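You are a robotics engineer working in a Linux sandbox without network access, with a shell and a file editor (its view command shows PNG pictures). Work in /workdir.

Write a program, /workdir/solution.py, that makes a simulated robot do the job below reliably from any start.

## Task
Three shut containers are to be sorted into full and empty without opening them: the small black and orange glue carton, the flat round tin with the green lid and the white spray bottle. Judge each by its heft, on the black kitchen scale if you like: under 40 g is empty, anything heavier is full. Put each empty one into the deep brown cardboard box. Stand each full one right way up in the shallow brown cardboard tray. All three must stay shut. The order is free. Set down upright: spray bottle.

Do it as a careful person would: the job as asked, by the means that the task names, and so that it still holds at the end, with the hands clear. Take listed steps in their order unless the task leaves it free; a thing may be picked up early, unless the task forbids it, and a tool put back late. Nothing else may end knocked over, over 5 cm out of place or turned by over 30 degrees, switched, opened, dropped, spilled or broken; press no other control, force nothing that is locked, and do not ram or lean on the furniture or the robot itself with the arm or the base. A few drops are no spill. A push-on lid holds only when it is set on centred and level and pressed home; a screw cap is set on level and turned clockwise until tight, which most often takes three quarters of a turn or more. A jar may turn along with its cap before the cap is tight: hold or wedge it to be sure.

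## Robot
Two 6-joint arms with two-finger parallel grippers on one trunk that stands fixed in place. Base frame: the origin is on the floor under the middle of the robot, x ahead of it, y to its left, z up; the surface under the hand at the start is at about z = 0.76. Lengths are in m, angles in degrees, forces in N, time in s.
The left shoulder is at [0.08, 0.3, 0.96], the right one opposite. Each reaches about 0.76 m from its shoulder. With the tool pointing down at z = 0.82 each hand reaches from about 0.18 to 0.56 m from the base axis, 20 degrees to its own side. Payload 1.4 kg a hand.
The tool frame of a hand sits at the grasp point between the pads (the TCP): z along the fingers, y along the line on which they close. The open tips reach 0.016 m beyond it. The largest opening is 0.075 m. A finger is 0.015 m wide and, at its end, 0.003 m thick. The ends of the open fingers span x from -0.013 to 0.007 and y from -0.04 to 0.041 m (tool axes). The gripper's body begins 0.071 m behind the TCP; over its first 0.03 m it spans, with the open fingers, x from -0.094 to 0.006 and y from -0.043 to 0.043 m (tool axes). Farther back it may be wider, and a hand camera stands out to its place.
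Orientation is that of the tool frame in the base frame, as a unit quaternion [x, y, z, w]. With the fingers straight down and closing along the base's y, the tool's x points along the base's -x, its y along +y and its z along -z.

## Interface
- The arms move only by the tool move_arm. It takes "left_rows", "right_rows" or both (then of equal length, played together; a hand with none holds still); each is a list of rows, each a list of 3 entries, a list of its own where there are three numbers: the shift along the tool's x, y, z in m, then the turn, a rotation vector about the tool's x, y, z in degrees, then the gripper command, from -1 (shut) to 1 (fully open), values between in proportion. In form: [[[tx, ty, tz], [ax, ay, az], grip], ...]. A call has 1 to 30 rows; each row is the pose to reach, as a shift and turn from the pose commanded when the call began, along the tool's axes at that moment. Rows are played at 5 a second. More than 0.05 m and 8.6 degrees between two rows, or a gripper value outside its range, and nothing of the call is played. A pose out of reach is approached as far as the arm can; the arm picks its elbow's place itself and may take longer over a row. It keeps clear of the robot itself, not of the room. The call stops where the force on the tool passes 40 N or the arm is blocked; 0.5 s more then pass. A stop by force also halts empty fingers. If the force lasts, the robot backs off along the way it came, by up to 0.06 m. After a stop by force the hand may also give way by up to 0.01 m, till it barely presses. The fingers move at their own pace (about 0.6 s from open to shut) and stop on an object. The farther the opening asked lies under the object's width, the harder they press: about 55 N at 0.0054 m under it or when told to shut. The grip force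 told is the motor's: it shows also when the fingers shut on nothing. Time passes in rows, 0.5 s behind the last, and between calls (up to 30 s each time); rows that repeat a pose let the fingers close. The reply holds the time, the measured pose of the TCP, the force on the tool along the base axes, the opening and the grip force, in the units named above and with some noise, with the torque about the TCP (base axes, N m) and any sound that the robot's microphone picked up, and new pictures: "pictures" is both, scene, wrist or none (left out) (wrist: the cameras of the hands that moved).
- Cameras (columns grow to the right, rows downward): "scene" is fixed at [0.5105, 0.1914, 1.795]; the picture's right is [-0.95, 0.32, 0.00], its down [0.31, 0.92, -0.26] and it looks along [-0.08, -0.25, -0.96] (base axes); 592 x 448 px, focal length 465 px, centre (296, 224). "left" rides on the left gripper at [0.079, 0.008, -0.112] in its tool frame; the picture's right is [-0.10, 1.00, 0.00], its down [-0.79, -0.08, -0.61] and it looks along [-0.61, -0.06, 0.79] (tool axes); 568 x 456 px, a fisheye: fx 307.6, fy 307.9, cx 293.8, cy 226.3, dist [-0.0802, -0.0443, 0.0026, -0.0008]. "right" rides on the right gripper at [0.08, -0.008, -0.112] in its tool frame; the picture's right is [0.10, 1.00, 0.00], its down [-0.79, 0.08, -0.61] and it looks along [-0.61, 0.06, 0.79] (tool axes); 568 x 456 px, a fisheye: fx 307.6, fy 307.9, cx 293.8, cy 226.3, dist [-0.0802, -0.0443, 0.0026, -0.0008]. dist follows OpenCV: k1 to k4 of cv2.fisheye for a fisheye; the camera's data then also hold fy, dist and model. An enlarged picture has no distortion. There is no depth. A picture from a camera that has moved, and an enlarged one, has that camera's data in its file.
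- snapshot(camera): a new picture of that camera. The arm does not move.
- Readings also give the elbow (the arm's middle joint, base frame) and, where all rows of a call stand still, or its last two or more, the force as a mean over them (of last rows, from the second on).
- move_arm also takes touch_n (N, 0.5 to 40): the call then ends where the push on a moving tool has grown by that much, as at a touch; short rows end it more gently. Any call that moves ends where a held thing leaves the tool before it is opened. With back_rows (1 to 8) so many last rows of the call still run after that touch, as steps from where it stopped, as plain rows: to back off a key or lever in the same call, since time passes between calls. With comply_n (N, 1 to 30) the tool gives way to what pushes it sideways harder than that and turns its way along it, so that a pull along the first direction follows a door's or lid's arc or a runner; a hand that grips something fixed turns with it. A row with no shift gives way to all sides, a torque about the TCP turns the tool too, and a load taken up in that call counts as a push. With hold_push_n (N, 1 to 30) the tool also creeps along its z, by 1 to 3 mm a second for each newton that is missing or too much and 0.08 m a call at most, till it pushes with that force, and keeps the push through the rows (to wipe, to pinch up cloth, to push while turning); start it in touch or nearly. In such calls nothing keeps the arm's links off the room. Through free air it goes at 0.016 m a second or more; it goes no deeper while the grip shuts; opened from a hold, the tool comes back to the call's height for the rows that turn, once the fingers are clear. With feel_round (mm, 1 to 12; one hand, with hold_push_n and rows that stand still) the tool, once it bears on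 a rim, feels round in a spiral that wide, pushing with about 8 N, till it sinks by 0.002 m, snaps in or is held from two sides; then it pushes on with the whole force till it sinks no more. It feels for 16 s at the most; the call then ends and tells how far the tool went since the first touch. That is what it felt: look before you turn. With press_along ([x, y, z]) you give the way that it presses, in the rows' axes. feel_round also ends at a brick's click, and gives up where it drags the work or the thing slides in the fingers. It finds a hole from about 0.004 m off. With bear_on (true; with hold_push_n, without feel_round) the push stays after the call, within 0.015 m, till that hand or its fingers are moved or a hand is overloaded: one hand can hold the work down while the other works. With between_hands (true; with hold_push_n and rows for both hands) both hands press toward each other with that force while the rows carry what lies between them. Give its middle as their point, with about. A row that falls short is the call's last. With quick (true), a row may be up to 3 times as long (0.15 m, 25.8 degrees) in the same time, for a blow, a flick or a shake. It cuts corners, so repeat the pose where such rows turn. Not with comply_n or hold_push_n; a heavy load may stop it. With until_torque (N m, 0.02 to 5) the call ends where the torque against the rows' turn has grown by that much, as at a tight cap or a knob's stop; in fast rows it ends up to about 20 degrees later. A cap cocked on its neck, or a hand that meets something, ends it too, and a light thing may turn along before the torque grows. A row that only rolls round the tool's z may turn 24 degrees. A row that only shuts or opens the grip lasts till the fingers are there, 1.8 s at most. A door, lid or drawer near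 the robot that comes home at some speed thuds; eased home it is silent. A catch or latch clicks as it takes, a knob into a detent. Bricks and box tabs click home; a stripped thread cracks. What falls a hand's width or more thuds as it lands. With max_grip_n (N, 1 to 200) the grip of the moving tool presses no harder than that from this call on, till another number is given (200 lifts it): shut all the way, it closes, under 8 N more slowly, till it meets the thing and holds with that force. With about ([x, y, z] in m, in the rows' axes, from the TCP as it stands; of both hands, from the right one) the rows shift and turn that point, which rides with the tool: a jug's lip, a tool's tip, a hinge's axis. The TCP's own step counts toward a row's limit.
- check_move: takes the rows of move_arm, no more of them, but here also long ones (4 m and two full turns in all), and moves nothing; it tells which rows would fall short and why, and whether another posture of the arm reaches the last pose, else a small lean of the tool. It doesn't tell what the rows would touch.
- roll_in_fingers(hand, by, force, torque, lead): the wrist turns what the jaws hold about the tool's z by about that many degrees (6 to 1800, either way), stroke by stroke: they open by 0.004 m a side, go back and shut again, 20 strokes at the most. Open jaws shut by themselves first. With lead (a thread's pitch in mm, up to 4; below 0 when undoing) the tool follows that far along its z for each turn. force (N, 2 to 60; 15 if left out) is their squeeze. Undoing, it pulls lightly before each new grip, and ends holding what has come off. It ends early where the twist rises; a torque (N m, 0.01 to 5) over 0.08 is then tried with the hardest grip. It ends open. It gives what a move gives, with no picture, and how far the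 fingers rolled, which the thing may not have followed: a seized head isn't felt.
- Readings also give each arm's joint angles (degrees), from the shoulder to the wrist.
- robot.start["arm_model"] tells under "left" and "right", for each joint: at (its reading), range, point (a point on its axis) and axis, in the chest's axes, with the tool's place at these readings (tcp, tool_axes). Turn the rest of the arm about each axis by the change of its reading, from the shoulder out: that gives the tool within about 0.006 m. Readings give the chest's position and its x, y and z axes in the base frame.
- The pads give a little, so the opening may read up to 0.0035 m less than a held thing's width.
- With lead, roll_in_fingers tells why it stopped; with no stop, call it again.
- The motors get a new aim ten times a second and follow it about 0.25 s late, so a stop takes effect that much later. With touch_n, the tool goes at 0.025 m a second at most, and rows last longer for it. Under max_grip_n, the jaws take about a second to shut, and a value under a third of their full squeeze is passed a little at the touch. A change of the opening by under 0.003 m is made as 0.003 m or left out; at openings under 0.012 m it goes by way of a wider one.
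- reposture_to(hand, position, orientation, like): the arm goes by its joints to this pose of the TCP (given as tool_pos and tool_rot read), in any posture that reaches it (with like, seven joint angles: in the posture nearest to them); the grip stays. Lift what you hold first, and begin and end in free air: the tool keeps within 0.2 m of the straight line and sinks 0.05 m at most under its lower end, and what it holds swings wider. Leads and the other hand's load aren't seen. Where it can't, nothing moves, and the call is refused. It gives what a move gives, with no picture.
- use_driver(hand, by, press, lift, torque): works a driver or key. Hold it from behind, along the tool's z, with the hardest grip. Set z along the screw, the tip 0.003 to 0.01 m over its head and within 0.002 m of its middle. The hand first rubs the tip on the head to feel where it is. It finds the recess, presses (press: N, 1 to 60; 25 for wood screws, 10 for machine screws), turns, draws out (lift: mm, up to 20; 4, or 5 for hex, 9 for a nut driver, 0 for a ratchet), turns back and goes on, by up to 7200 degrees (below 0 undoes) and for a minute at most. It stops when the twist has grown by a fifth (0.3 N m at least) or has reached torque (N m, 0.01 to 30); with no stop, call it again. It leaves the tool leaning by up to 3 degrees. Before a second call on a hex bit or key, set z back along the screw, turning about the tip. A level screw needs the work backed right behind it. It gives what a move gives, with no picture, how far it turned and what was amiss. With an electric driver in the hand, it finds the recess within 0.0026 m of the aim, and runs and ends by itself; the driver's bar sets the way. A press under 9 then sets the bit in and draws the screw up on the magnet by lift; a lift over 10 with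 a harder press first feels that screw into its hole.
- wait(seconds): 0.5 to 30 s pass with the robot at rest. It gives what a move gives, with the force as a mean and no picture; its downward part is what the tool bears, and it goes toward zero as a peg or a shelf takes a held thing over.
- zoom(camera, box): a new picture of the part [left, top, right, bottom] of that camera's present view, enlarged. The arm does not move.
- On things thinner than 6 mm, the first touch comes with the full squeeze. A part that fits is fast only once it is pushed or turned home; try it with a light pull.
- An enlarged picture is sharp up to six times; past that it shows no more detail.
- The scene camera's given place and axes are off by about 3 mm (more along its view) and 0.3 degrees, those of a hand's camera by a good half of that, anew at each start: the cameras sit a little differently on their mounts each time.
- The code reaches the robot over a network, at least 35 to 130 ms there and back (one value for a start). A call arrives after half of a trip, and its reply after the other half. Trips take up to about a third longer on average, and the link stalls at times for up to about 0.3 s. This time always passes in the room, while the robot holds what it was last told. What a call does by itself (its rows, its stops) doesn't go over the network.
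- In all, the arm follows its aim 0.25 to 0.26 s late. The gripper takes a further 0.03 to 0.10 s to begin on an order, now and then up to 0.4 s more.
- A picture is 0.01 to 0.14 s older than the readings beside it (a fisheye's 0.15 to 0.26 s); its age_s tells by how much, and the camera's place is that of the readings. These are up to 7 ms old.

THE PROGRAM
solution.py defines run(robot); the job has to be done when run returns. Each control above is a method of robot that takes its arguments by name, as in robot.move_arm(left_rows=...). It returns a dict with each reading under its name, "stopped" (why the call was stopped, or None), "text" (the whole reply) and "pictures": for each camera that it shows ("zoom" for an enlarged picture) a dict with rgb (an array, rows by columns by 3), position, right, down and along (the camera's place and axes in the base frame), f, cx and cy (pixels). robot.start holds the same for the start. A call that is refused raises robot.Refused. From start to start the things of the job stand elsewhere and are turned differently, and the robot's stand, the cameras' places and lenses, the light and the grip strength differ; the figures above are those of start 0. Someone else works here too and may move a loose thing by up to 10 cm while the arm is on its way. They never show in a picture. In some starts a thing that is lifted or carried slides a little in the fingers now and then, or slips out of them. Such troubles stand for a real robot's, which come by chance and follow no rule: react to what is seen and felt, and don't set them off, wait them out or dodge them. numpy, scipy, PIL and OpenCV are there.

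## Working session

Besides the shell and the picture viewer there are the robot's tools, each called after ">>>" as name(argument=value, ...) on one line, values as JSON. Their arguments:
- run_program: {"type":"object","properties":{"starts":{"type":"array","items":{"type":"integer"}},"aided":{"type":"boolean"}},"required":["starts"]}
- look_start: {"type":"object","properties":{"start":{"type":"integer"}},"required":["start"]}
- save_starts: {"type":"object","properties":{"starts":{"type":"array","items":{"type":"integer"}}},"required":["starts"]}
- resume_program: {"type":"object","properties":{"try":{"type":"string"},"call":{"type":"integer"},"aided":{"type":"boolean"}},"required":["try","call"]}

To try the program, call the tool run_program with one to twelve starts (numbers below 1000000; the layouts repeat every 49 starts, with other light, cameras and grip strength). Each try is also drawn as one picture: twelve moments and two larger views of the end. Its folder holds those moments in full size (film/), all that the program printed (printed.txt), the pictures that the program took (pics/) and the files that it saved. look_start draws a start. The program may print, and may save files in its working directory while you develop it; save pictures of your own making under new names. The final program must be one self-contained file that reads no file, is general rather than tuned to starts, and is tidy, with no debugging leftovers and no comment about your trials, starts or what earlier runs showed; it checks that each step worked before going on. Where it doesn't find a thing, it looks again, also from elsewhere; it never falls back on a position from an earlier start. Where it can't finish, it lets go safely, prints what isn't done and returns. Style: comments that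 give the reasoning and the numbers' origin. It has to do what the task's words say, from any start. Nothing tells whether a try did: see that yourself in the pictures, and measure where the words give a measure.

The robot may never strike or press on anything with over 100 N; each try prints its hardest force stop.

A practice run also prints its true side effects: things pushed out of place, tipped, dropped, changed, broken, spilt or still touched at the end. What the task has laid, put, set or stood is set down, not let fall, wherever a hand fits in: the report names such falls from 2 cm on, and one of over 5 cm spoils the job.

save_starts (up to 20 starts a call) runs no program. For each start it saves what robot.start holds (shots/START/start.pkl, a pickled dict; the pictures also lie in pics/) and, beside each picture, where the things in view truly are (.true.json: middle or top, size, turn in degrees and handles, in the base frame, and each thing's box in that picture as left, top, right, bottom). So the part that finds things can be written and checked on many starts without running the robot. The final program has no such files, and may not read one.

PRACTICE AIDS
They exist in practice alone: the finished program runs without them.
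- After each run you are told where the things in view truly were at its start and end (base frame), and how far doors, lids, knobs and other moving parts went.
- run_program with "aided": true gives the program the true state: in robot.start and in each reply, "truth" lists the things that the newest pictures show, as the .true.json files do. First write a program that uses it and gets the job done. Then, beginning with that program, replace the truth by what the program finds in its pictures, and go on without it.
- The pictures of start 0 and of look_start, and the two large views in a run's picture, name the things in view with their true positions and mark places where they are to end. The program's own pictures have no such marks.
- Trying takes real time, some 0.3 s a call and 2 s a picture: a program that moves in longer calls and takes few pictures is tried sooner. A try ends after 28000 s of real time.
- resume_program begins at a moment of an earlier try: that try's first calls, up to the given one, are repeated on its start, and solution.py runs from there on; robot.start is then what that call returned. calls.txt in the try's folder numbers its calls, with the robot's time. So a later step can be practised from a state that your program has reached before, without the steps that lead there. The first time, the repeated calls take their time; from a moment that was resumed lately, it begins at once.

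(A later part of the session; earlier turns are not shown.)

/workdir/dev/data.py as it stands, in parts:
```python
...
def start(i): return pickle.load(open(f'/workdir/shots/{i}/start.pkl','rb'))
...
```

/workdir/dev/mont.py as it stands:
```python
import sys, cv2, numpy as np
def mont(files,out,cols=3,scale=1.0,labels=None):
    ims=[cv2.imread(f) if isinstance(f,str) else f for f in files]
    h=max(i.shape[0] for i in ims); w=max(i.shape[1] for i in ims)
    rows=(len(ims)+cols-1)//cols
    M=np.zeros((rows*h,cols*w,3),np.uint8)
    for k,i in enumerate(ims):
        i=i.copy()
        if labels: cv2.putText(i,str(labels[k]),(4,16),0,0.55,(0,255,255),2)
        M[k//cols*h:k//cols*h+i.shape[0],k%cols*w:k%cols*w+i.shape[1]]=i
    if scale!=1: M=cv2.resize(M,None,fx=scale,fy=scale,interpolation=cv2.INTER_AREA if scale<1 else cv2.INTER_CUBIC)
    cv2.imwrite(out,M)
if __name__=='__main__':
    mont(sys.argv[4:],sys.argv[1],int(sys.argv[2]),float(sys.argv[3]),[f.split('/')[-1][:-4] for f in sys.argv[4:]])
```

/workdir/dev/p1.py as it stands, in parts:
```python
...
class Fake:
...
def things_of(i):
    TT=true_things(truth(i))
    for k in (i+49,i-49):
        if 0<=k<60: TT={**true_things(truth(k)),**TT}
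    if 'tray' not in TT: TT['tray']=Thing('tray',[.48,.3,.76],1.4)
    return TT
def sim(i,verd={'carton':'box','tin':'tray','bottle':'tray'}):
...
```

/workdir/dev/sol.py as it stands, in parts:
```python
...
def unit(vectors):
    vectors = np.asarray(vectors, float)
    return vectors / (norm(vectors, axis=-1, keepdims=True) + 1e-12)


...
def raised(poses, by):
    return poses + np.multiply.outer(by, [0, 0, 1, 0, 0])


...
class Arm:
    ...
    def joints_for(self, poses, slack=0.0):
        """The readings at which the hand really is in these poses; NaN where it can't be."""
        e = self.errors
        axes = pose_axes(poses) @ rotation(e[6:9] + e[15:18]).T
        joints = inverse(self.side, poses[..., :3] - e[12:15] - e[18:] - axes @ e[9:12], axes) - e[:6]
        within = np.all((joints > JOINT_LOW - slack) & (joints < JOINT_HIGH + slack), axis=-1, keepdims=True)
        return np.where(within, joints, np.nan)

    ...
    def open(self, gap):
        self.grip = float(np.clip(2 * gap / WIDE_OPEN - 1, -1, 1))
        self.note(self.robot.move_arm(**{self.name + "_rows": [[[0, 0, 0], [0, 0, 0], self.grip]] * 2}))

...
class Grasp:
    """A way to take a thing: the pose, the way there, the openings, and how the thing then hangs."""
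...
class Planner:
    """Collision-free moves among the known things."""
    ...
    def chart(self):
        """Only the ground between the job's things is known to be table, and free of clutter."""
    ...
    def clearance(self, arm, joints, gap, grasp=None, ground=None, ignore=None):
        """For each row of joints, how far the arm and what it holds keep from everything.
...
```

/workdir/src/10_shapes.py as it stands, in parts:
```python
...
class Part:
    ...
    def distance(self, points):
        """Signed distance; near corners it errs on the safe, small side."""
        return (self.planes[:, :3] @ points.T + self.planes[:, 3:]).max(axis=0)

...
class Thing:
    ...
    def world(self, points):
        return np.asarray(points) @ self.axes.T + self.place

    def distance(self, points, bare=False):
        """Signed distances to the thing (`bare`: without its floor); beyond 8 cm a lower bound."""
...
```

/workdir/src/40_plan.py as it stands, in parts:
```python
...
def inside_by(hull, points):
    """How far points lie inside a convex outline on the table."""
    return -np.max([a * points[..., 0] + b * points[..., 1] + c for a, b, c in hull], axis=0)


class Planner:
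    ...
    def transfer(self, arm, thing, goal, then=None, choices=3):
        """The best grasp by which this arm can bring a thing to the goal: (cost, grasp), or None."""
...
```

```bash
cd /workdir; cat src/40_plan.py; cat dev/p1.py
```

```text
# ---------------------------------------------------------------------------------------------
# Planning
# ---------------------------------------------------------------------------------------------

FIXTURES = ("box", "tray", "scale")
CONTAINERS = ("carton", "tin", "bottle")
# The carton is light card and gets little; the full bottle hangs on friction alone and gets all.
GRIP_FORCE = {"carton": 8, "tin": 22, "bottle": 70}
CLUTTER_HEIGHT = 0.08              # other things on the table (card holders, cups) are lower
TRUNK = [Thing(name, [0, 0, 0], 0, Shape([Part(block(*size))])) for name, size in
         (("chest", (-0.08, 0.15, -0.385, 0.385, 0.8, 0.9)), ("mast", (-0.03, 0.09, -0.05, 0.05, 0.9, 1.8)))]


class Grasp:
    """A way to take a thing: the pose, the way there, the openings, and how the thing then hangs."""

    def __init__(self, thing, spot, tips, heading, tilt, width, gap, cost, square=True, deeper=0.0):
        """The fingertips reach down to `tips` over the thing's foot, either side of `spot` in it.

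        `square`: the pads close on flat sides, which turns the thing into line with them.
        """
        axes = pose_axes(np.array([0, 0, 0, heading, tilt]))
        pad = axes @ [-0.003, 0, 0.009] - deeper * turn(2, heading)[:, 0]
        lowest = (finger_outline(0)[0][:4] @ axes[2]).min()
        tcp = thing.world([*spot, tips]) - [pad[0], pad[1], lowest]
        self.pose = np.r_[tcp, heading, tilt]
        # Flat things are taken from straight above, a tall one along the fingers but never from below.
        self.back = np.r_[np.maximum(-0.09 * axes[:, 2], [-1, -1, 0]) if tips > 0.1 else 0.06 * UP, 0, 0]
        self.width, self.gap, self.cost, self.square = width, gap, cost, square
        self.release = min(gap, width + (0.035 if tips > 0.1 else 0.012))
        yaw = thing.yaw - heading
        aligned = np.pi * round(yaw / np.pi) if square else yaw
        offset = turn(2, -heading) @ (thing.world([*spot, 0]) - tcp) - turn(2, aligned) @ [*spot, 0]
        self.held = Thing(thing.name, offset, aligned, thing.shape)
        self.taken = thing

    def following(self, thing):
        """The same grasp's pose and way back, for the thing at a slightly different place."""
        spin = wrap(thing.yaw - self.taken.yaw)
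        tcp = thing.world(self.taken.local(self.pose[:3]))
        return np.r_[tcp, self.pose[3] + spin, self.pose[4]], np.r_[turn(2, spin) @ self.back[:3], 0, 0]

    def thing_at(self, pose):
        return Thing(self.held.name, pose[:3] + turn(2, pose[3]) @ self.held.place,
                     pose[3] + self.held.yaw, self.held.shape)

    def pose_for(self, places, headings):
        """The poses that put the held thing at these places."""
        return np.c_[places - turn(2, headings) @ self.held.place, headings,
                     np.full(len(headings), self.pose[4])]

    def held_points(self):
        """Points all over the held thing, in the tool frame."""
        return self.held.world(self.held.shape.skin) @ turn(1, np.pi - self.pose[4])


def grasps_for(thing, side):
    """Ways to take a thing, with a cost that prefers a forgiving grasp and an easy posture."""
    bearing = np.arctan2(*(thing.place - arm_base(side))[1::-1])
    around = bearing + rad(np.arange(-100, 101, 10))
    if thing.name == "carton":
        # High up and across its width: that leaves the hand's wide part above the deep box's rim.
        for flip, tilt, gap in itertools.product((0, np.pi), range(-30, 51, 10), (WIDE_OPEN, 0.052)):
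            yield Grasp(thing, (-0.002, 0), 0.009, thing.yaw + flip, rad(tilt), 0.034, gap,
                        abs(tilt) / 50 + (gap < WIDE_OPEN))
    elif thing.name == "tin":
        # The lid is wider than the body, so the pads must come down over its skirt.
        for heading, tilt in itertools.product(around, (10, 20, 30, 38, 45)):
            yield Grasp(thing, (0, 0), 0.003, heading, rad(tilt), 0.066, WIDE_OPEN,
                        abs(heading - bearing) + abs(tilt - 25) / 50, square=False)
    else:
        # By the head's flat sides, over the neck and well behind the trigger: it then hangs plumb.
        for flip, skew, tilt, deeper in itertools.product((0, np.pi), (0, -10, 10, -20, 20),
                                                          (35, 48, 60, 75, 88), (0.008, 0)):
            yield Grasp(thing, (0, 0), 0.234, thing.yaw + flip + rad(skew), rad(tilt), 0.024, WIDE_OPEN,
                        abs(skew) / 12 + abs(tilt - 60) / 50 + 0.3 * (not deeper), deeper=deeper)
        # Where the arm can't line up with the head, the round collar can be taken from the side.
        # Pointing a little upwards keeps the fingers' sloping backs under the head's tail.
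        for heading, tilt, gap in itertools.product(around, (100, 110), (0.075, 0.06, 0.05)):
            yield Grasp(thing, (0, 0), 0.191, heading, rad(tilt), 0.0324, gap, 4 - 10 * gap, square=False)


def inside_by(hull, points):
    """How far points lie inside a convex outline on the table."""
    return -np.max([a * points[..., 0] + b * points[..., 1] + c for a, b, c in hull], axis=0)


class Planner:
    """Collision-free moves among the known things."""

    def __init__(self, things):
        self.things = things
        self.footprints, self.resting = [], []
        # The margins, lowered when nothing else is possible. The bottle tips at under a newton,
        # so it gets a berth on top of them.
        self.care, self.berth = 1.0, 0.01
        self.random = np.random.default_rng(0)

    def chart(self):
        """Only the ground between the job's things is known to be table, and free of clutter."""
        for thing in self.things.values():
            self.footprints += list(thing.world(thing.shape.corners)[:, :2])
            # A box may overhang the table's edge, but its middle can't.
            self.resting += list(thing.place[:2] + ring(0.025, 0.025, 0, count=8)[:, :2])
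        free, table = ConvexHull(self.footprints + [(0, 0.7), (0, -0.7)]), ConvexHull(self.resting)
        self.footprints, self.resting = list(free.points[free.vertices]), list(table.points[table.vertices])
        self.free, self.table = free.equations, table.equations

    def under(self, place):
        """The fixture that a thing at this place stands in or on, or None."""
        for name in FIXTURES:
            fixture = self.things.get(name)
            if fixture and np.all(abs(fixture.local(place)[:2]) < fixture.shape.corners.max(axis=0)[:2]):
                return fixture
        return None

    def level(self, place):
        fixture = self.under(place)
        return TABLE + (fixture.shape.parts[0].corners[:, 2].max() if fixture else 0)

    def clearance(self, arm, joints, gap, grasp=None, ground=None, ignore=None):
        """For each row of joints, how far the arm and what it holds keep from everything.

        `ground` is the place at which the hand works: there the fingertips and the held thing
        may come down to the surface.
        """
        balls = hand_balls(gap)
        low = balls[:, 2] > 0
        slack = np.full(len(balls), 0.07)       # the things are sure to have a hand's room about them
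        if grasp:
            held = grasp.held_points()
            balls = np.vstack([balls, np.c_[held, np.zeros(len(held))]])
            low, slack = np.r_[low, np.ones(len(held), bool)], np.r_[slack, np.full(len(held), 0.025)]
            ignore = grasp.held.name
        shape = joints.shape[:-1]
        joints = joints.reshape(-1, 6)
        result = np.full(len(joints), -1.0)
        valid = ~np.isnan(joints).any(axis=1)
        tcp, axes, links = arm.truly(joints[valid])
        forearm = links[:, 1:2] + (links[:, 2:3] - links[:, 1:2]) * np.linspace(0.4, 1, 5)[:, None]
        points = np.concatenate([tcp[:, None] + balls[:, :3] @ np.swapaxes(axes, 1, 2),
                                 forearm, links[:, 3:]], axis=1)
        radius = np.r_[balls[:, 3], np.full(7, 0.045)]
        low, slack = np.r_[low, np.zeros(7, bool)], np.r_[slack, np.full(7, 0.07)]
        support = None if ground is None else self.under(ground)
        room = points[..., 2] - (TABLE if ground is None else self.level(ground) - 0.1 * low)
        room = np.minimum(room, np.maximum(points[..., 2] - TABLE - CLUTTER_HEIGHT,
                                           inside_by(self.free, points) + slack))
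        for thing in [*TRUNK, *self.things.values()]:
            if thing.name != ignore:
                berth = self.berth * (thing.name == "bottle")
                room = np.minimum(room, thing.distance(points, bare=thing is support) - berth)
        result[valid] = (room - radius).min(axis=1)
        return result.reshape(shape)

    def route(self, arm, goal, margin=0.02):
        """A joint path for the empty hand: straight, or by way of a raised posture."""
        def leg(a, b):
            return np.linspace(a, b, 2 + int(abs(b - a).max() / rad(2)))

        def clear(path):
            # Near its ends the path need only be as free as the ends themselves.
            room = self.clearance(arm, path, arm.gap)
            tcp = forward(arm.side, path)[0]
            need = np.minimum(*(room[k] - 0.003 + 0.2 * norm(tcp - tcp[k], axis=1) for k in (0, -1)))
            return np.all(room >= np.minimum(margin * self.care, need))

        start = arm.joints
        high_start, high_goal = (np.r_[q[0], PARKED[1:3], q[3:]] for q in (start, goal))
        options = [[], [(start + goal + high_start + high_goal) / 4], [high_goal], [high_start],
                   [high_start, high_goal]]
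        for _ in range(60):
            share = self.random.random(2)
            near = [q + s * (high - q) + self.random.normal(0, 0.25, 6)
                    for q, high, s in zip((start, goal), (high_start, high_goal), share)]
            options.append(list(np.clip(near, JOINT_LOW, JOINT_HIGH)))
        for vias in options:
            stops = [start, *vias, goal]
            path = np.vstack([leg(a, b) for a, b in zip(stops, stops[1:])])
            if clear(path):
                return path
        return None

    def vantage(self, arm, target, distance, headings=(0, 20, -20, 45, -45), margin=0.03):
        """A path to where the hand's camera sees the target from that far, beyond the fingertips."""
        bearing = np.arctan2(*(target - arm_base(arm.side))[1::-1])
        for heading, tilt in itertools.product(headings, (5, 15, 25, 35, 45)):
            pose = np.r_[0, 0, 0, bearing + rad(heading), rad(tilt)]
            # The camera sits at (0.08, 0, -0.112); 18 degrees off the tool's axis it sees best.
            seen = [0.08, 0, -0.112] + distance * np.array([-np.sin(rad(18)), 0, np.cos(rad(18))])
            pose[:3] = target - pose_axes(pose) @ seen
            joints = arm.joints_for(pose)
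            if self.clearance(arm, joints, arm.gap) > margin:
                path = self.route(arm, joints, margin)
                if path is not None:
                    return path
        return None

    def takes(self, arm, thing):
        """The grasps that this arm can make, best first."""
        grasps, result = list(grasps_for(thing, arm.side)), []
        ways = arm.joints_for(np.array([[g.pose + share * g.back for share in np.linspace(0, 1, 5)]
                                        + [raised(g.pose, 0.03)] for g in grasps]))
        for grasp, joints in zip(grasps, ways):
            if np.isnan(joints).any():
                continue
            room = self.clearance(arm, joints, grasp.gap, ground=thing.place, ignore=thing.name).min()
            # The thing itself: with open fingers on the way in, and with nearly shut ones.
            checks = [(grasp.gap, share) for share in np.linspace(0, 0.6, 6)]
            checks += [] if grasp.square else [(grasp.width + 0.006, 0)]
            fits = min((thing.distance((grasp.pose + share * grasp.back)[:3]
                                       + hand_balls(gap)[:, :3] @ pose_axes(grasp.pose).T)
                        - hand_balls(gap)[:, 3]).min() for gap, share in checks)
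            if room > 0.007 * self.care and fits > 0.002:
                grasp.cost += 100 * max(0, 0.02 - room) + 200 * max(0, 0.004 - fits) + strain(joints)
                result.append(grasp)
        return sorted(result, key=lambda grasp: grasp.cost)

    def spots(self, arm, grasp, goal):
        """Poses that set the held thing down at the goal, and how much each is disliked."""
        if goal == "table":
            places = np.array([(x, y, TABLE) for x in np.arange(0.25, 0.7, 0.03)
                               for y in np.arange(-0.3, 0.31, 0.03)])
            places = places[(inside_by(self.table, places) > 0.01) & [not self.under(p) for p in places]]
            costs = 8 * norm(places[:, :2] - [0.42, 0], axis=1)       # both arms reach there with ease
            places, costs = places[np.argsort(costs)[:40]], np.sort(costs)[:40]
            headings = rad(np.arange(0, 360, 20))
        else:
            fixture = self.things[goal]
            xs, ys = {"scale": ((0, 0.015, 0.03), (-0.02, 0, 0.02)), "box": ((-0.03, 0, 0.03), (0,)),
                      "tray": (np.arange(-0.07, 0.071, 0.01), (-0.028, 0, 0.028))}[goal]
            local = np.array([(x, y, 0) for x in xs for y in ys])
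            places = fixture.world(local)
            places[:, 2] = self.level(fixture.place)
            costs = 10 * abs(local[:, 1]) + 5 * abs(local[:, 0])
            if goal == "tray":      # at one end, to leave room; a tall thing at the far one
                costs -= 25 * abs(local[:, 0])
                costs -= 10 * grasp.held.shape.height * norm(places - arm_base(arm.side), axis=1)
            headings = fixture.yaw - grasp.held.yaw + rad(np.arange(0, 360, 15))
        count = len(places)
        places, costs = np.repeat(places, len(headings), axis=0), np.repeat(costs, len(headings))
        poses = grasp.pose_for(places, np.tile(headings, count))
        if goal == "scale":         # wholly on the platform, clear of the display
            corners = grasp.held.world(grasp.held.shape.corners)
            corners = fixture.local(poses[:, None, :3] + corners @ np.swapaxes(turn(2, poses[:, 3]), 1, 2))
            on = np.all((corners[..., :2] > [-0.06, -0.08]) & (corners[..., :2] < [0.105, 0.08]), axis=(1, 2))
            poses, costs = poses[on], costs[on]
        return poses, costs

    def carry(self, arm, grasp, start, end):
        """The lowest way from one pose to another: up, across over the table, and down."""
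        foot = -grasp.held.place[2]
        margin = 0.018 * self.care
        middle, across = (start + end)[:2] / 2, unit((end - start)[1::-1] * [-1, 1])
        for height in TABLE + foot + np.array([0.05, 0.075, 0.112, 0.14, 0.18]):
            up, over = (np.r_[pose[:2], height, pose[3:]] for pose in (start, end))
            if np.isnan(arm.joints_for(np.vstack([arm.way_to(start, up), arm.way_to(over, end)]))).any():
                continue
            # Beside a wall the ends may be tight, but they must be free above what is below them.
            ends = self.clearance(arm, arm.joints_for(np.array([up, over, raised(up, -0.012), raised(over, -0.012)])),
                                  grasp.width, grasp)
            if ends[:2].min() < margin / 3 or ends.min() < 0:
                continue
            for aside in (0, 0.04, -0.04, 0.08, -0.08, 0.13, -0.13, 0.19, -0.19):
                way = arm.way_to(up, over)
                way[:, :2] += np.outer(np.sin(np.linspace(0, np.pi, len(way))), aside * across)
                joints, over_table = arm.joints_for(way), inside_by(self.table, way)
                if np.isnan(joints).any() or abs(np.diff(joints, axis=0)).max() > 0.35 \
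                        or over_table.min() < min(0, over_table[0], over_table[-1]) - 0.005:
                    continue
                need = np.minimum(*(ends[k] - 0.002 + 0.2 * norm((way - way[-k])[:, :2], axis=1) for k in (0, 1)))
                need = np.minimum(margin, need)
                if all(np.all(self.clearance(arm, joints[rows], grasp.width, grasp) >= need[rows])
                       for rows in (np.s_[2::5], np.s_[:])):      # a coarse pass first saves time
                    return way
        return None

    def delivery(self, arm, grasp, start, goal, then=None):
        """Where and by which way to set the held thing down: (cost, pose, way across), or None.

        `then` can turn a spot down by the thing as it would stand there.
        """
        poses, costs = self.spots(arm, grasp, goal)
        joints = arm.joints_for(np.stack([raised(poses, dz) for dz in (0, 0.02, 0.045)] + [poses + grasp.back], axis=1))
        able = ~np.isnan(joints).any(axis=(1, 2))
        if not able.any():
            return None
        poses, joints = poses[able], joints[able]
        costs = costs[able] + [strain(q) for q in joints] + 0.3 * abs(joints[:, 0, 5] - arm.joints_for(start, 1)[5])
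        ground = grasp.thing_at(poses[0]).place
        room = np.minimum(self.clearance(arm, joints[:, :3], grasp.release, grasp, ground).min(axis=1),
                          self.clearance(arm, joints[:, 3], grasp.release, None, ground, grasp.held.name))
        wanted = 0.035 if goal == "table" else 0.02
        costs += 200 * np.maximum(0, wanted - room)
        order = [k for k in np.argsort(costs) if room[k] > 0.005 * self.care]
        for k in order[:3] + order[3:60:4]:
            way = self.carry(arm, grasp, start, poses[k])
            if way is not None and (then is None or then(grasp.thing_at(poses[k]))):
                return costs[k] + 10 * (way[0, 2] - poses[k, 2]), poses[k], way
        return None

    def transfer(self, arm, thing, goal, then=None, choices=3):
        """The best grasp by which this arm can bring a thing to the goal: (cost, grasp), or None."""
        plans, tried = [], set()
        for grasp in self.takes(arm, thing):
            # Grasps that hold the thing alike can be delivered alike.
            kind = (grasp.pose[4], grasp.width, round(np.cos(grasp.held.yaw), 1) * (thing.shape.period > 0))
            if kind not in tried:
                tried.add(kind)
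                delivery = self.delivery(arm, grasp, grasp.pose, goal, then)
                if delivery:
                    plans.append((grasp.cost + delivery[0], grasp))
                if len(plans) == choices:
                    break
        return min(plans, key=lambda plan: plan[0], default=None)

    def onward(self, arm, goal):
        """A test of whether that arm could take a thing on to the goal from where it is set down."""
        return lambda thing: self.transfer(arm, thing, goal, choices=1) is not None

    def plan(self, arms, thing, goal):
        """(arm, grasp, goal, then) of the next move: to the goal, or to within the other arm's reach."""
        direct = [(plan, arm) for arm in arms if (plan := self.transfer(arm, thing, goal))]
        if direct:
            (_, grasp), arm = min(direct, key=lambda option: option[0][0])
            return arm, grasp, goal, None
        finisher = min(arms, key=lambda arm: norm(self.things[goal].place - arm_base(arm.side)))
        for arm in sorted(arms, key=lambda arm: arm is finisher):
            plan = self.transfer(arm, thing, "table", self.onward(finisher, goal), choices=1)
            if plan:
                return arm, plan[1], "table", self.onward(finisher, goal)
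        return None


def strain(joints):
    """A cost for postures near the joints' limits, where corrections would run out of room."""
    spare = np.minimum(joints - JOINT_LOW, JOINT_HIGH - joints).min()
    return max(0.0, 1 - spare / rad(20)) ** 2 * 1.5


from v1 import *
class Fake:
    def __init__(s,i): s.start=start(i)
def things_of(i):
    TT=true_things(truth(i))
    for k in (i+49,i-49):
        if 0<=k<60: TT={**true_things(truth(k)),**TT}
    if 'tray' not in TT: TT['tray']=Thing('tray',[.48,.3,.76],1.4)
    return TT
def sim(i,verd={'carton':'box','tin':'tray','bottle':'tray'}):
    TT=things_of(i); f=Fake(i); arms=[Arm(f,n) for n in SIDES]; P=Planner(TT); P.chart()
    for a in arms: a.joints=PARKED.copy()
    todo={'carton':['scale',verd['carton']],'tin':['scale',verd['tin']],'bottle':[verd['bottle']]}; out=[]; t0=time.time()
    for step in range(12):
        left=[n for n in todo if todo[n]]
        if not left: break
        left.sort(key=lambda n:(P.under(TT[n].place) or TRUNK[0]).name!='scale')
        plan=None
        for P.berth,n,P.care in itertools.product((.01,0),left,(1,.5)):
            if todo[n][0]=='scale' and any(m!=n and P.under(TT[m].place) is TT['scale'] for m in todo): continue
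            plan=P.plan(arms,TT[n],todo[n][0])
            if plan: break
        if not plan: out.append('STUCK '+str(left)); break
        a,g,goal,then=plan; c,pose,way=P.delivery(a,g,g.pose,goal,then)
        r=P.route(a,a.joints_for(g.pose+g.back))
        room=P.clearance(a,a.joints_for(pose),g.release,g,g.thing_at(pose).place)
        out.append(f"{n[0]}{a.name[0].upper()}>{goal[:2]}({np.degrees(g.pose[4]):.0f} m{room*1000:.0f}{' c%.1f'%g.cost if g.cost>1.8 else ''}{' neck' if g.width==.0324 else ''}{' sk' if n=='bottle' and g.square and abs(np.sin(g.pose[3]-TT[n].yaw))>.1 else ''}{' LOW' if P.care<1 else ''}{' NOBERTH' if P.berth==0 else ''}{' NOROUTE' if r is None else ''})")
        TT[n]=g.thing_at(pose)
        if goal!='table': todo[n].pop(0)
    print(i,f'{time.time()-t0:.0f}s',' '.join(out),flush=True)
if __name__=='__main__':
    for i in eval(sys.argv[1]): sim(i)
```

```bash
cd /workdir; export OMP_NUM_THREADS=1 OPENBLAS_NUM_THREADS=1; cat dev/build.sh dev/v1.py dev/data.py; sh dev/build.sh; (timeout 100 python3 dev/p1.py 'range(12,30)' > /tmp/a.txt 2>&1 &) ; timeout 100 python3 dev/p1.py 'range(30,49)' > /tmp/b.txt 2>&1; cat /tmp/a.txt /tmp/b.txt
```

```text
cd /workdir; cat src/[0-9]*.py > dev/sol.py
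import sys,time; sys.path.insert(0,'/workdir/dev')
from sol import *
from data import start,truth
NAMES={'box':'packing box','tray':'box lid','scale':'kitchen scale','bottle':'spray bottle','carton':'glue box','tin':'tin lid'}
def true_things(T):
    out={}
    for n,m in NAMES.items():
        if m not in T: continue
        t=T[m]; yaw=rad(t['yaw']); p=np.array([*t['centre'][:2],t['foot_top_z'][0]])
        if n=='carton': p=p+turn(2,yaw)@[.007,0,0]
        if n=='bottle': p=p+turn(2,yaw)@[.003,0,0]
        if n=='scale': yaw+=np.pi/2
        if n=='tin': p[2]-=.009; yaw=0
        out[n]=Thing(n,p,yaw)
    return out
def draw(view,things,scale=2,others=None):
    im=cv2.resize(view.rgb[...,::-1],None,fx=scale,fy=scale,interpolation=cv2.INTER_CUBIC)
    for t in things:
        e,_=visible_edges(view,t,things if others is None else others)
        for u in view.project(e[:,0]): cv2.circle(im,(int(u[0]*scale),int(u[1]*scale)),1,(255,0,255),-1)
    return im
if __name__=='__main__':
  for n in sys.argv[1].split(','):
    out=[]
    for i in range(60):
        v=View(start(i)['pictures']['scene']); TT=true_things(truth(i))
        if n not in TT: continue
        t0=time.time(); C=candidates(v,n,SHAPES[n],TABLE,(.28,.85,-.68,.55),5); good=[];bad=[]
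        for s,t in C:
            f=fit(v,[t],[.01],[],[3,2,2])[0][0]; su,sh=support(v,f,[])
            ok=norm((f.place-TT[n].place)[:2])<.02 and (n=='tin' or abs(wrap((f.yaw-TT[n].yaw)*2*np.pi/f.shape.period))<.3)
            (good if ok else bad).append((round(s+su,2),round(float(s),2),round(su,2),round(sh,2)))
        out.append((i,max(good) if good else (0,),max(bad) if bad else (0,)))
    out.sort(key=lambda o:o[1][0]-o[2][0]); print(n,'time',round(time.time()-t0,2),'good pct',np.percentile([o[1][0] for o in out],[10,25,50]),'bad pct',np.percentile([o[2][0] for o in out],[50,90,100]))
    for o in out[:6]: print('  ',o[0],*[float(x) for x in o[1]],'|',*[float(x) for x in o[2]])
import pickle, json, numpy as np
def start(i): return pickle.load(open(f'/workdir/shots/{i}/start.pkl','rb'))
def truth(i):
    T={}
    for c in ['left','right','scene']:
        for t in json.load(open(f'/workdir/shots/{i}/pics/000_{c}.true.json'))['things']:
            T[t['name']]=t
    return T
12 1s cR>sc(20 m23) cR>bo(20 m10) tR>sc(30 m16) tR>tr(45 m9) bR>tr(88 m18 c2.0 sk)
13 4s cL>ta(20 m23) cR>sc(10 m22) cR>bo(-10 m10) tR>sc(38 m15) tR>ta(20 m17) tL>tr(20 m13) bL>tr(48 m21)
14 2s tR>sc(45 m14) tR>ta(20 m17) tL>tr(30 m16) bR>tr(88 m21) cL>ta(30 m22) cR>sc(30 m22) cR>bo(30 m10)
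15 3s cR>sc(0 m22) cR>bo(0 m10) tR>sc(38 m15 c2.8) tR>ta(20 m17) tL>tr(20 m17) bR>tr(88 m22)
30 1s cR>sc(10 m23) cR>bo(10 m10) tR>sc(20 m17) tR>tr(45 m9) bR>tr(88 m21 sk)
31 2s cR>sc(20 m23) cR>bo(20 m10) tR>sc(38 m15) tR>ta(20 m17) tL>tr(20 m16) bR>tr(88 m22)
32 2s cR>sc(40 m21) cR>bo(10 m10) tR>sc(38 m15) tR>ta(20 m17) tL>tr(20 m17) bL>tr(75 m22 c2.6 sk)
33 2s cR>sc(10 m23) cR>bo(10 m10) tR>sc(30 m16) tR>ta(20 m17) tL>tr(20 m16) bL>tr(75 m21 c2.7 sk)
34 2s cR>sc(10 m23) cR>bo(10 m10) tR>sc(45 m14 c2.5) tR>ta(20 m17) tL>tr(20 m16) bL>tr(60 m21)
35 10s cL>ta(10 m16) cR>sc(30 m22) cR>bo(10 m10) tR>sc(20 m17) tR>tr(45 m9) bR>tr(88 m21 NOROUTE)
36 2s cR>sc(10 m23) cR>bo(10 m10) tR>sc(30 m16) tR>tr(38 m12) bR>tr(88 m27)
37 1s cR>sc(30 m22) cR>bo(20 m10) tR>sc(30 m16) tR>tr(45 m9) bL>tr(75 m22 c2.8 sk)
38 2s cR>sc(10 m23) cR>bo(10 m10) tR>ta(20 m17 c3.0) tR>sc(20 m17) tR>tr(45 m9) bR>tr(88 m21 NOROUTE)
39 2s cR>sc(10 m23) cR>bo(10 m10) tR>sc(38 m15) tR>tr(38 m12) bR>tr(88 m21)
```

```bash
cd /workdir; export OMP_NUM_THREADS=1 OPENBLAS_NUM_THREADS=1; cat > dev/p3.py <<'E'
from p1 import *
import sol
op=Planner.plan
def plan(s,arms,t,goal):
    t0=time.time(); r=op(s,arms,t,goal); print('  plan',t.name,goal,s.care,s.berth,'->',r and (r[0].name,r[2]),f'{time.time()-t0:.1f}s',flush=True); return r
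Planner.plan=plan
ot=Planner.transfer
depth=[0]
def tr(s,arm,thing,goal,then=None,choices=3):
    t0=time.time(); depth[0]+=1; r=ot(s,arm,thing,goal,then,choices); depth[0]-=1
    if depth[0]==0: print('    transfer',arm.name,thing.name,goal,bool(r),f'{time.time()-t0:.1f}s',flush=True)
    return r
Planner.transfer=tr
i=int(sys.argv[1])
for n,t in things_of(i).items(): print(n,t.place.round(3),round(np.degrees(t.yaw)))
sim(i)
E
(timeout 60 python3 dev/p3.py 16 > /tmp/a.txt 2>&1 &) ; timeout 60 python3 dev/p3.py 40 > /tmp/b.txt 2>&1; cat /tmp/a.txt /tmp/b.txt; (timeout 60 python3 dev/p3.py 11 > /tmp/a.txt 2>&1 &) ; timeout 60 python3 dev/p3.py 25 > /tmp/b.txt 2>&1; cat /tmp/a.txt /tmp/b.txt
```

```text
box [ 0.39  -0.212  0.76 ] -84
tray [0.465 0.34  0.76 ] -64
scale [ 0.48 -0.47  0.76] 0
bottle [0.447 0.129 0.76 ] 45
carton [ 0.44 -0.    0.76] -180
tin [ 0.55 -0.05  0.76] 0
    transfer left carton scale False 0.0s
    transfer right carton scale True 0.2s
  plan carton scale 1 0.01 -> ('right', 'scale') 0.2s
    transfer left carton box False 0.0s
    transfer right carton box True 0.1s
  plan carton box 1 0.01 -> ('right', 'box') 0.1s
    transfer left tin scale False 0.0s
    transfer right tin scale True 0.1s
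  plan tin scale 1 0.01 -> ('right', 'scale') 0.2s
    transfer left tin tray False 0.0s
    transfer right tin tray False 0.1s
    transfer right tin table False 56.8s
    transfer left tin table False 0.0s
  plan tin tray 1 0.01 -> None 56.9s
    transfer left tin tray False 0.0s
    transfer right tin tray False 0.1s
box [ 0.49  -0.263  0.76 ] -8
tray [0.525 0.191 0.76 ] 98
scale [ 0.53 -0.52  0.76] 0
bottle [0.529 0.007 0.76 ] -169
carton [ 0.46  -0.093  0.76 ] -22
tin [ 0.6  -0.1   0.76] 0
    transfer left carton scale False 0.0s
    transfer right carton scale True 0.1s
  plan carton scale 1 0.01 -> ('right', 'scale') 0.1s
    transfer left carton box False 0.0s
    transfer right carton box True 0.1s
  plan carton box 1 0.01 -> ('right', 'box') 0.1s
    transfer left tin scale False 0.0s
    transfer right tin scale True 0.1s
  plan tin scale 1 0.01 -> ('right', 'scale') 0.1s
    transfer left tin tray False 0.0s
    transfer right tin tray False 0.2s
    transfer right tin table False 28.6s
    transfer left tin table False 0.0s
  plan tin tray 1 0.01 -> None 28.8s
    transfer left tin tray False 0.0s
    transfer right tin tray False 0.3s
box [ 0.44  -0.159  0.76 ] -8
tray [0.453 0.315 0.76 ] 87
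scale [ 0.48 -0.42  0.76] 0
bottle [0.595 0.107 0.76 ] -127
carton [0.447 0.115 0.76 ] 107
tin [0.55 0.   0.76] 0
    transfer left carton scale False 0.0s
    transfer right carton scale True 0.0s
  plan carton scale 1 0.01 -> ('right', 'scale') 0.1s
    transfer left carton box False 0.0s
    transfer right carton box True 0.1s
  plan carton box 1 0.01 -> ('right', 'box') 0.1s
    transfer left tin scale False 0.0s
    transfer right tin scale False 0.0s
    transfer left tin table False 0.0s
    transfer right tin table False 0.0s
  plan tin scale 1 0.01 -> None 0.2s
    transfer left tin scale False 0.0s
    transfer right tin scale False 0.0s
    transfer left tin table False 0.0s
    transfer right tin table False 0.0s
  plan tin scale 0.5 0.01 -> None 0.2s
    transfer left bottle tray True 0.2s
    transfer right bottle tray True 0.1s
  plan bottle tray 1 0.01 -> ('right', 'tray') 0.3s
    transfer left tin scale False 0.0s
    transfer right tin scale True 0.1s
  plan tin scale 1 0.01 -> ('right', 'scale') 0.1s
    transfer left tin tray False 0.0s
    transfer right tin tray False 0.1s
box [ 0.453 -0.325  0.76 ] -178
tray [0.429 0.263 0.76 ] -113
scale [ 0.43 -0.52  0.76] 0
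bottle [0.387 0.019 0.76 ] -104
carton [ 0.393 -0.196  0.76 ] 161
tin [ 0.5  -0.1   0.76] 0
    transfer left carton scale False 0.0s
    transfer right carton scale True 0.1s
  plan carton scale 1 0.01 -> ('right', 'scale') 0.1s
    transfer left carton box False 0.0s
    transfer right carton box True 0.1s
  plan carton box 1 0.01 -> ('right', 'box') 0.1s
    transfer left tin scale False 0.0s
    transfer right tin scale True 0.2s
  plan tin scale 1 0.01 -> ('right', 'scale') 0.2s
    transfer left tin tray False 0.0s
    transfer right tin tray False 0.3s
    transfer right tin table False 37.8s
    transfer left tin table False 0.0s
  plan tin tray 1 0.01 -> None 38.1s
    transfer left tin tray False 0.0s
    transfer right tin tray False 0.4s
```

```bash
cd /workdir; python3 dev/mont.py dev/m.png 3 0.9 shots/11/pics/000_scene.png shots/16/pics/000_scene.png shots/25/pics/000_scene.png shots/40/pics/000_scene.png shots/0/pics/000_scene.png shots/9/pics/000_scene.png
```

```text
(no output)
```

View /workdir/dev/m.png

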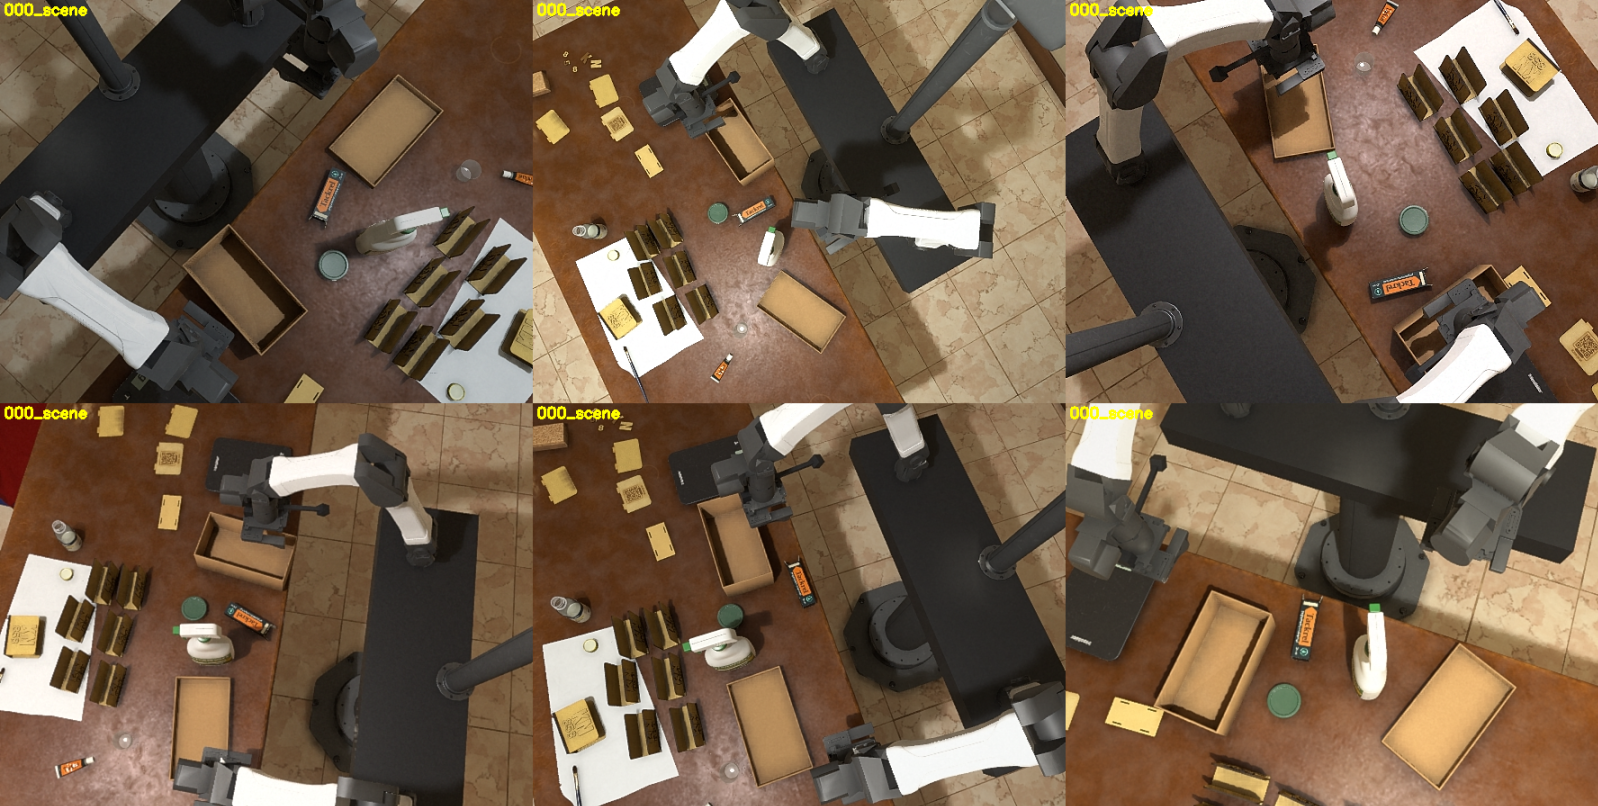

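```bash
cd /workdir; export OMP_NUM_THREADS=1 OPENBLAS_NUM_THREADS=1; cat dev/p2.py; python3 dev/p2.py 0 tin carton bottle | tail -40
```

```text
from p1 import *
np.set_printoptions(precision=1,suppress=True,linewidth=200)
i=int(sys.argv[1]); n=sys.argv[2]; TT=things_of(i); f=Fake(i); arms=[Arm(f,k) for k in SIDES]; P=Planner(TT); P.chart()
for k in sys.argv[3:]: del TT[k]
for a in arms:
    t=TT[n]
    for g in grasps_for(t,a.side):
        q=a.joints_for(np.array([g.pose,g.pose+g.back,raised(g.pose,.05)]))
        if np.isnan(q[0]).any(): continue
        room=P.clearance(a,q,g.gap,ground=t.place,ignore=n)
        fits=[(t.distance((g.pose+sh*g.back)[:3]+hand_balls(gap)[:,:3]@pose_axes(g.pose).T)-hand_balls(gap)[:,3]).min() for gap,sh in[(g.gap,0),(g.gap,.2),(g.width+.006,0)]]
        if room[0]>0: print(a.name,np.degrees(g.pose[3:]),g.gap,g.width,room*1000,np.array(fits)*1000,np.degrees(q[0]))
left [-56.5  45. ] 0.075 0.066 [    2.7 -1000.  -1000. ] [5.1 5.1 3.6] [ 33.3  82.4  24.2  30.8  73.8 -16.9]
right [70.3 30. ] 0.075 0.066 [ 0.1 30.8 20.8] [5.1 5.3 3.6] [ 16.1  71.   39.5  50.9  66.1 -50.2]
```

```bash
cd /workdir; export OMP_NUM_THREADS=1 OPENBLAS_NUM_THREADS=1; cat > dev/p4.py <<'E'
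from p1 import *
np.set_printoptions(precision=1,suppress=True,linewidth=200)
i=int(sys.argv[1]); TT=things_of(i); f=Fake(i); arms=[Arm(f,k) for k in SIDES]; P=Planner(TT); P.chart()
for n,t in TT.items(): print(n,(t.place*1000),round(np.degrees(t.yaw)))
for k in sys.argv[2:]: del TT[k]
t=TT['tin']; print('gap to box',TT['box'].distance(t.world(t.shape.corners)).min())
for a in arms:
  out=[]
  for h in range(-180,180,5):
    for tilt in (0,10,15,20,25,30,35,40,45,50,55):
        g=Grasp(t,(0,0),.003,rad(h),rad(tilt),.066,.075,0,square=False)
        q=a.joints_for(np.array([g.pose,raised(g.pose,.03)]))
        if np.isnan(q).any(): continue
        room=P.clearance(a,q,g.gap,ground=t.place,ignore='tin')
        out.append((room.min()*1000,h,tilt,np.degrees(q[0])))
  out.sort(key=lambda o:-o[0])
  for o in out[:8]: print(a.name,round(o[0],1),*o[1:])
E
python3 dev/p4.py 0 carton bottle
```

```text
box [ 530. -270.  760.] 90
tray [587. 180. 760.] -89
bottle [620.   0. 760.] 180
carton [ 404.8 -123.   760. ] 92
tin [ 600. -100.  760.] 0
scale [ 530. -520.  760.] 0
gap to box 0.020156496383153616
left 4.7 -50 50 [ 34.   71.8  49.1  10.2  77.8 -10.5]
left 3.4 -55 50 [ 33.1  73.2  46.1  12.9  73.4 -14.5]
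left 2.3 -45 50 [34.9 71.  51.   8.5 82.3 -6.5]
left -0.0 -50 45 [ 34.3  78.3  32.7  25.   79.  -11.2]
left -0.5 -40 50 [35.9 70.5 52.   7.5 86.8 -2.7]
left -1.0 -35 50 [36.8 70.4 52.2  7.4 91.4  1.2]
left -1.0 -30 50 [37.8 70.7 51.5  8.  95.9  5. ]
left -1.6 -25 50 [ 38.7  71.4  49.9   9.4 100.5   8.9]
right 3.7 60 25 [ 17.9  72.8  35.1  53.   73.5 -39.4]
right 3.7 55 25 [ 18.1  70.8  39.3  49.5  75.3 -34.2]
right 3.3 50 25 [ 18.4  69.3  42.4  46.6  77.2 -29.1]
right 2.3 -45 50 [ 30.8  72.4  42.7  48.6 138.   68.5]
right 0.2 55 30 [ 17.1  64.4  53.1  37.9  72.1 -34. ]
right -0.1 70 30 [ 16.1  70.8  39.9  50.5  66.2 -49.9]
right -0.1 75 30 [ 15.9  74.5  32.2  56.8  64.6 -55.4]
right -0.2 60 30 [ 16.8  66.1  49.7  41.4  70.  -39.2]
```

```bash
cd /workdir; export OMP_NUM_THREADS=1 OPENBLAS_NUM_THREADS=1; python3 - <<'E'
import re
p='src/40_plan.py'; s=open(p).read()
s=s.replace("""(10, 20, 30, 38, 45)):""","""(10, 18, 25, 31, 38, 45)):""")
s=s.replace("""                joints, over_table = arm.joints_for(way), inside_by(self.table, way)
                if np.isnan(joints).any() or abs(np.diff(joints, axis=0)).max() > 0.35 \\
                        or over_table.min() < min(0, over_table[0], over_table[-1]) - 0.005:
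                    continue
""","""                joints = arm.joints_for(way)
                if np.isnan(joints).any() or abs(np.diff(joints, axis=0)).max() > 0.35 or way[:, 0].min() < edge:
                    continue
""")
s=s.replace("""        middle, across = (start + end)[:2] / 2, unit((end - start)[1::-1] * [-1, 1])
""","""        across = unit((end - start)[1::-1] * [-1, 1])
        # What slips should land on the table, whose edge faces the robot.
        edge = min(start[0], end[0], np.min(self.resting, axis=0)[0]) - 0.005
""")
s=s.replace("""        return lambda thing: self.transfer(arm, thing, goal, choices=1) is not None
""","""        answers = {}

        def test(thing):
            key = (*thing.place.round(2), round(thing.yaw, 1) * (thing.shape.period > 0))
            if key not in answers and sum(not a for a in answers.values()) < 12:    # else it's hopeless
                answers[key] = self.transfer(arm, thing, goal, choices=1) is not None
            return answers.get(key, False)
        return test
""")
open(p,'w').write(s)
p='dev/p1.py'; s=open(p).read()
s=s.replace("itertools.product((.01,0),left,(1,.5))","[(b,n,c) for b,c in ((.01,1),(.01,.5),(0,.5),(0,.2)) for n in left]")
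open(p,'w').write(s)
E
sh dev/build.sh; (timeout 400 python3 dev/p1.py 'range(0,25)' > /tmp/a.txt 2>&1 &) ; timeout 400 python3 dev/p1.py 'range(25,49)' > /tmp/b.txt 2>&1; sleep 10; cat /tmp/a.txt /tmp/b.txt
```

```text
0 4s cR>sc(-10 m20) cR>bo(-10 m10) bR>tr(75 m22) tR>ta(25 m17 c2.9 LOW) tR>sc(25 m17) tR>ta(25 m17) tL>tr(31 m13)
1 4s cL>ta(0 m23) cR>sc(0 m23) cR>bo(0 m10) tR>sc(25 m17) tR>ta(25 m17) tL>tr(25 m17) bL>tr(75 m21 c2.8 sk)
2 4s cR>sc(20 m23) cR>bo(20 m10) bR>tr(75 m22) tR>sc(45 m14 c2.5) tR>ta(25 m17) tL>tr(25 m13)
3 1s cR>sc(10 m23) cR>bo(10 m10) tR>sc(25 m17) tR>tr(25 m14) bR>tr(75 m21 c2.7 sk)
4 2s cR>sc(0 m22) cR>ta(0 m20) cR>bo(20 m10) tL>ta(45 m14 c2.0) tR>sc(25 m17) tR>tr(45 m8) bR>tr(88 m21 c2.7 sk)
5 2s cR>sc(20 m22) cR>bo(20 m10) tR>sc(38 m15) tR>ta(25 m17) tL>tr(25 m15) bR>tr(88 m21)
6 2s cR>sc(-10 m20) cR>bo(0 m10) tR>sc(25 m17) tR>tr(31 m13) bL>tr(48 m22)
7 3s cR>sc(10 m23) cR>bo(0 m10) tR>sc(45 m14) tR>ta(25 m17) tL>tr(25 m17) bL>tr(48 m22)
8 2s cR>sc(0 m23) cR>bo(0 m10) tR>sc(10 m17) tR>tr(38 m12) bR>tr(75 m21)
9 16s cR>sc(10 m23 c2.4) cR>bo(20 m10) tR>sc(45 m14 c1.8) bL>tr(48 m22) tR>ta(25 m17) tL>tr(45 m9)
10 4s cR>sc(-20 m17 c1.9) cR>bo(30 m10) tR>sc(38 m15) tR>ta(25 m17) tL>tr(25 m17) bR>ta(88 m67 c3.1 sk) bL>tr(48 m22)
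11 129s cR>sc(-30 m14 c2.4) cR>bo(0 m10) bR>tr(75 m21) tR>sc(31 m16) STUCK ['tin']
12 1s cR>sc(20 m23) cR>bo(20 m10) tR>sc(31 m16) tR>tr(45 m9) bR>tr(88 m18 c2.0 sk)
13 7s cL>ta(20 m23) cR>sc(10 m22) cR>bo(-10 m10) tR>sc(38 m15) tR>ta(25 m17) tL>tr(31 m16) bL>tr(48 m21)
14 3s tR>sc(45 m14) tR>ta(25 m17) tL>tr(25 m17) bR>tr(88 m21) cL>ta(30 m22) cR>sc(30 m22) cR>bo(30 m10)
15 4s cR>sc(0 m22) cR>bo(0 m10) tR>sc(38 m15 c2.8) tR>ta(25 m17) tL>tr(31 m16) bR>tr(88 m22)
16 40s cR>sc(10 m23) cR>bo(10 m10) tR>sc(25 m17) bR>tr(88 m22 NOROUTE) tR>ta(25 m17) tL>tr(38 m11)
17 3s cR>sc(40 m21) cR>bo(10 m10) tR>sc(25 m17) tR>ta(25 m17) tL>tr(25 m17) bR>tr(88 m22)
18 3s cR>sc(0 m23) cR>bo(0 m10) tR>sc(25 m17) tR>ta(25 m17) tL>tr(25 m17) bR>tr(88 m22)
25 192s cR>sc(40 m21 c2.5) cR>bo(0 m10) tR>sc(25 m17) bR>tr(60 m21) tR>ta(25 m17 LOW NOBERTH) tL>tr(45 m3 LOW NOBERTH)
26 3s cR>sc(40 m21 c2.6) cR>bo(20 m10) tR>sc(38 m15) tR>ta(25 m17) tL>tr(25 m17) bL>tr(88 m22)
27 3s cR>sc(10 m23) cR>bo(10 m10) tL>ta(45 m14) tR>sc(25 m17) tR>tr(25 m13) bL>tr(60 m16 sk)
28 2s cR>sc(10 m23) cR>bo(10 m10) tR>sc(25 m17) tR>tr(18 m16) bL>tr(75 m16)
29 3s cR>sc(30 m22) cR>bo(30 m10) tR>sc(45 m14) tR>ta(25 m17) tL>tr(25 m17) STUCK ['bottle']
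30 2s cR>sc(10 m23) cR>bo(10 m10) tR>sc(25 m17) tR>tr(45 m9) bR>tr(88 m21 sk)
31 3s cR>sc(20 m23) cR>bo(20 m10) tR>sc(31 m16 c2.1) tR>ta(25 m17) tL>tr(25 m15) bR>tr(88 m22)
32 3s cR>sc(40 m21) cR>bo(10 m10) tR>sc(38 m15) tR>ta(25 m17) tL>tr(25 m17) bL>tr(75 m22 c2.6 sk)
33 2s cR>sc(10 m23) cR>bo(10 m10) tR>sc(31 m16) tR>ta(25 m17) tL>tr(25 m15) bL>tr(75 m21 c2.7 sk)
34 3s cR>sc(10 m23) cR>bo(10 m10) tR>sc(25 m17 c2.1 NOROUTE) tR>ta(25 m17) tL>tr(25 m15) bR>tr(75 m22)
35 3s cR>sc(10 m23) cR>bo(10 m10) tR>sc(18 m17) tR>tr(45 m9) bR>tr(88 m21 NOROUTE)
36 1s cR>sc(10 m23) cR>bo(10 m10) tR>sc(25 m17) tR>tr(38 m12) bR>tr(88 m27)
37 1s cR>sc(30 m22) cR>bo(20 m10) tR>sc(31 m16) tR>tr(45 m9) bL>tr(75 m22 c2.8 sk)
38 8s cR>sc(10 m23) cR>bo(10 m10) bR>tr(88 m21) tL>ta(45 m14) tR>sc(25 m17) tR>ta(25 m17) tL>tr(38 m6)
39 2s cR>sc(10 m23) cR>bo(10 m10) tR>sc(38 m15) tR>tr(38 m12) bR>tr(88 m21)
40 165s cR>sc(40 m20 c2.1) cR>bo(20 m10) tR>sc(31 m16) bR>tr(75 m22) tR>ta(25 m17 LOW NOBERTH) tL>tr(45 m9 LOW NOBERTH)
41 1s cR>sc(0 m23) cR>bo(0 m10) tR>sc(18 m17) tR>tr(45 m9) bR>tr(88 m21)
42 4s cR>sc(20 m23) cR>bo(10 m10) tR>sc(45 m14 NOROUTE) tR>ta(25 m17) tL>tr(25 m17) bR>tr(88 m22)
```

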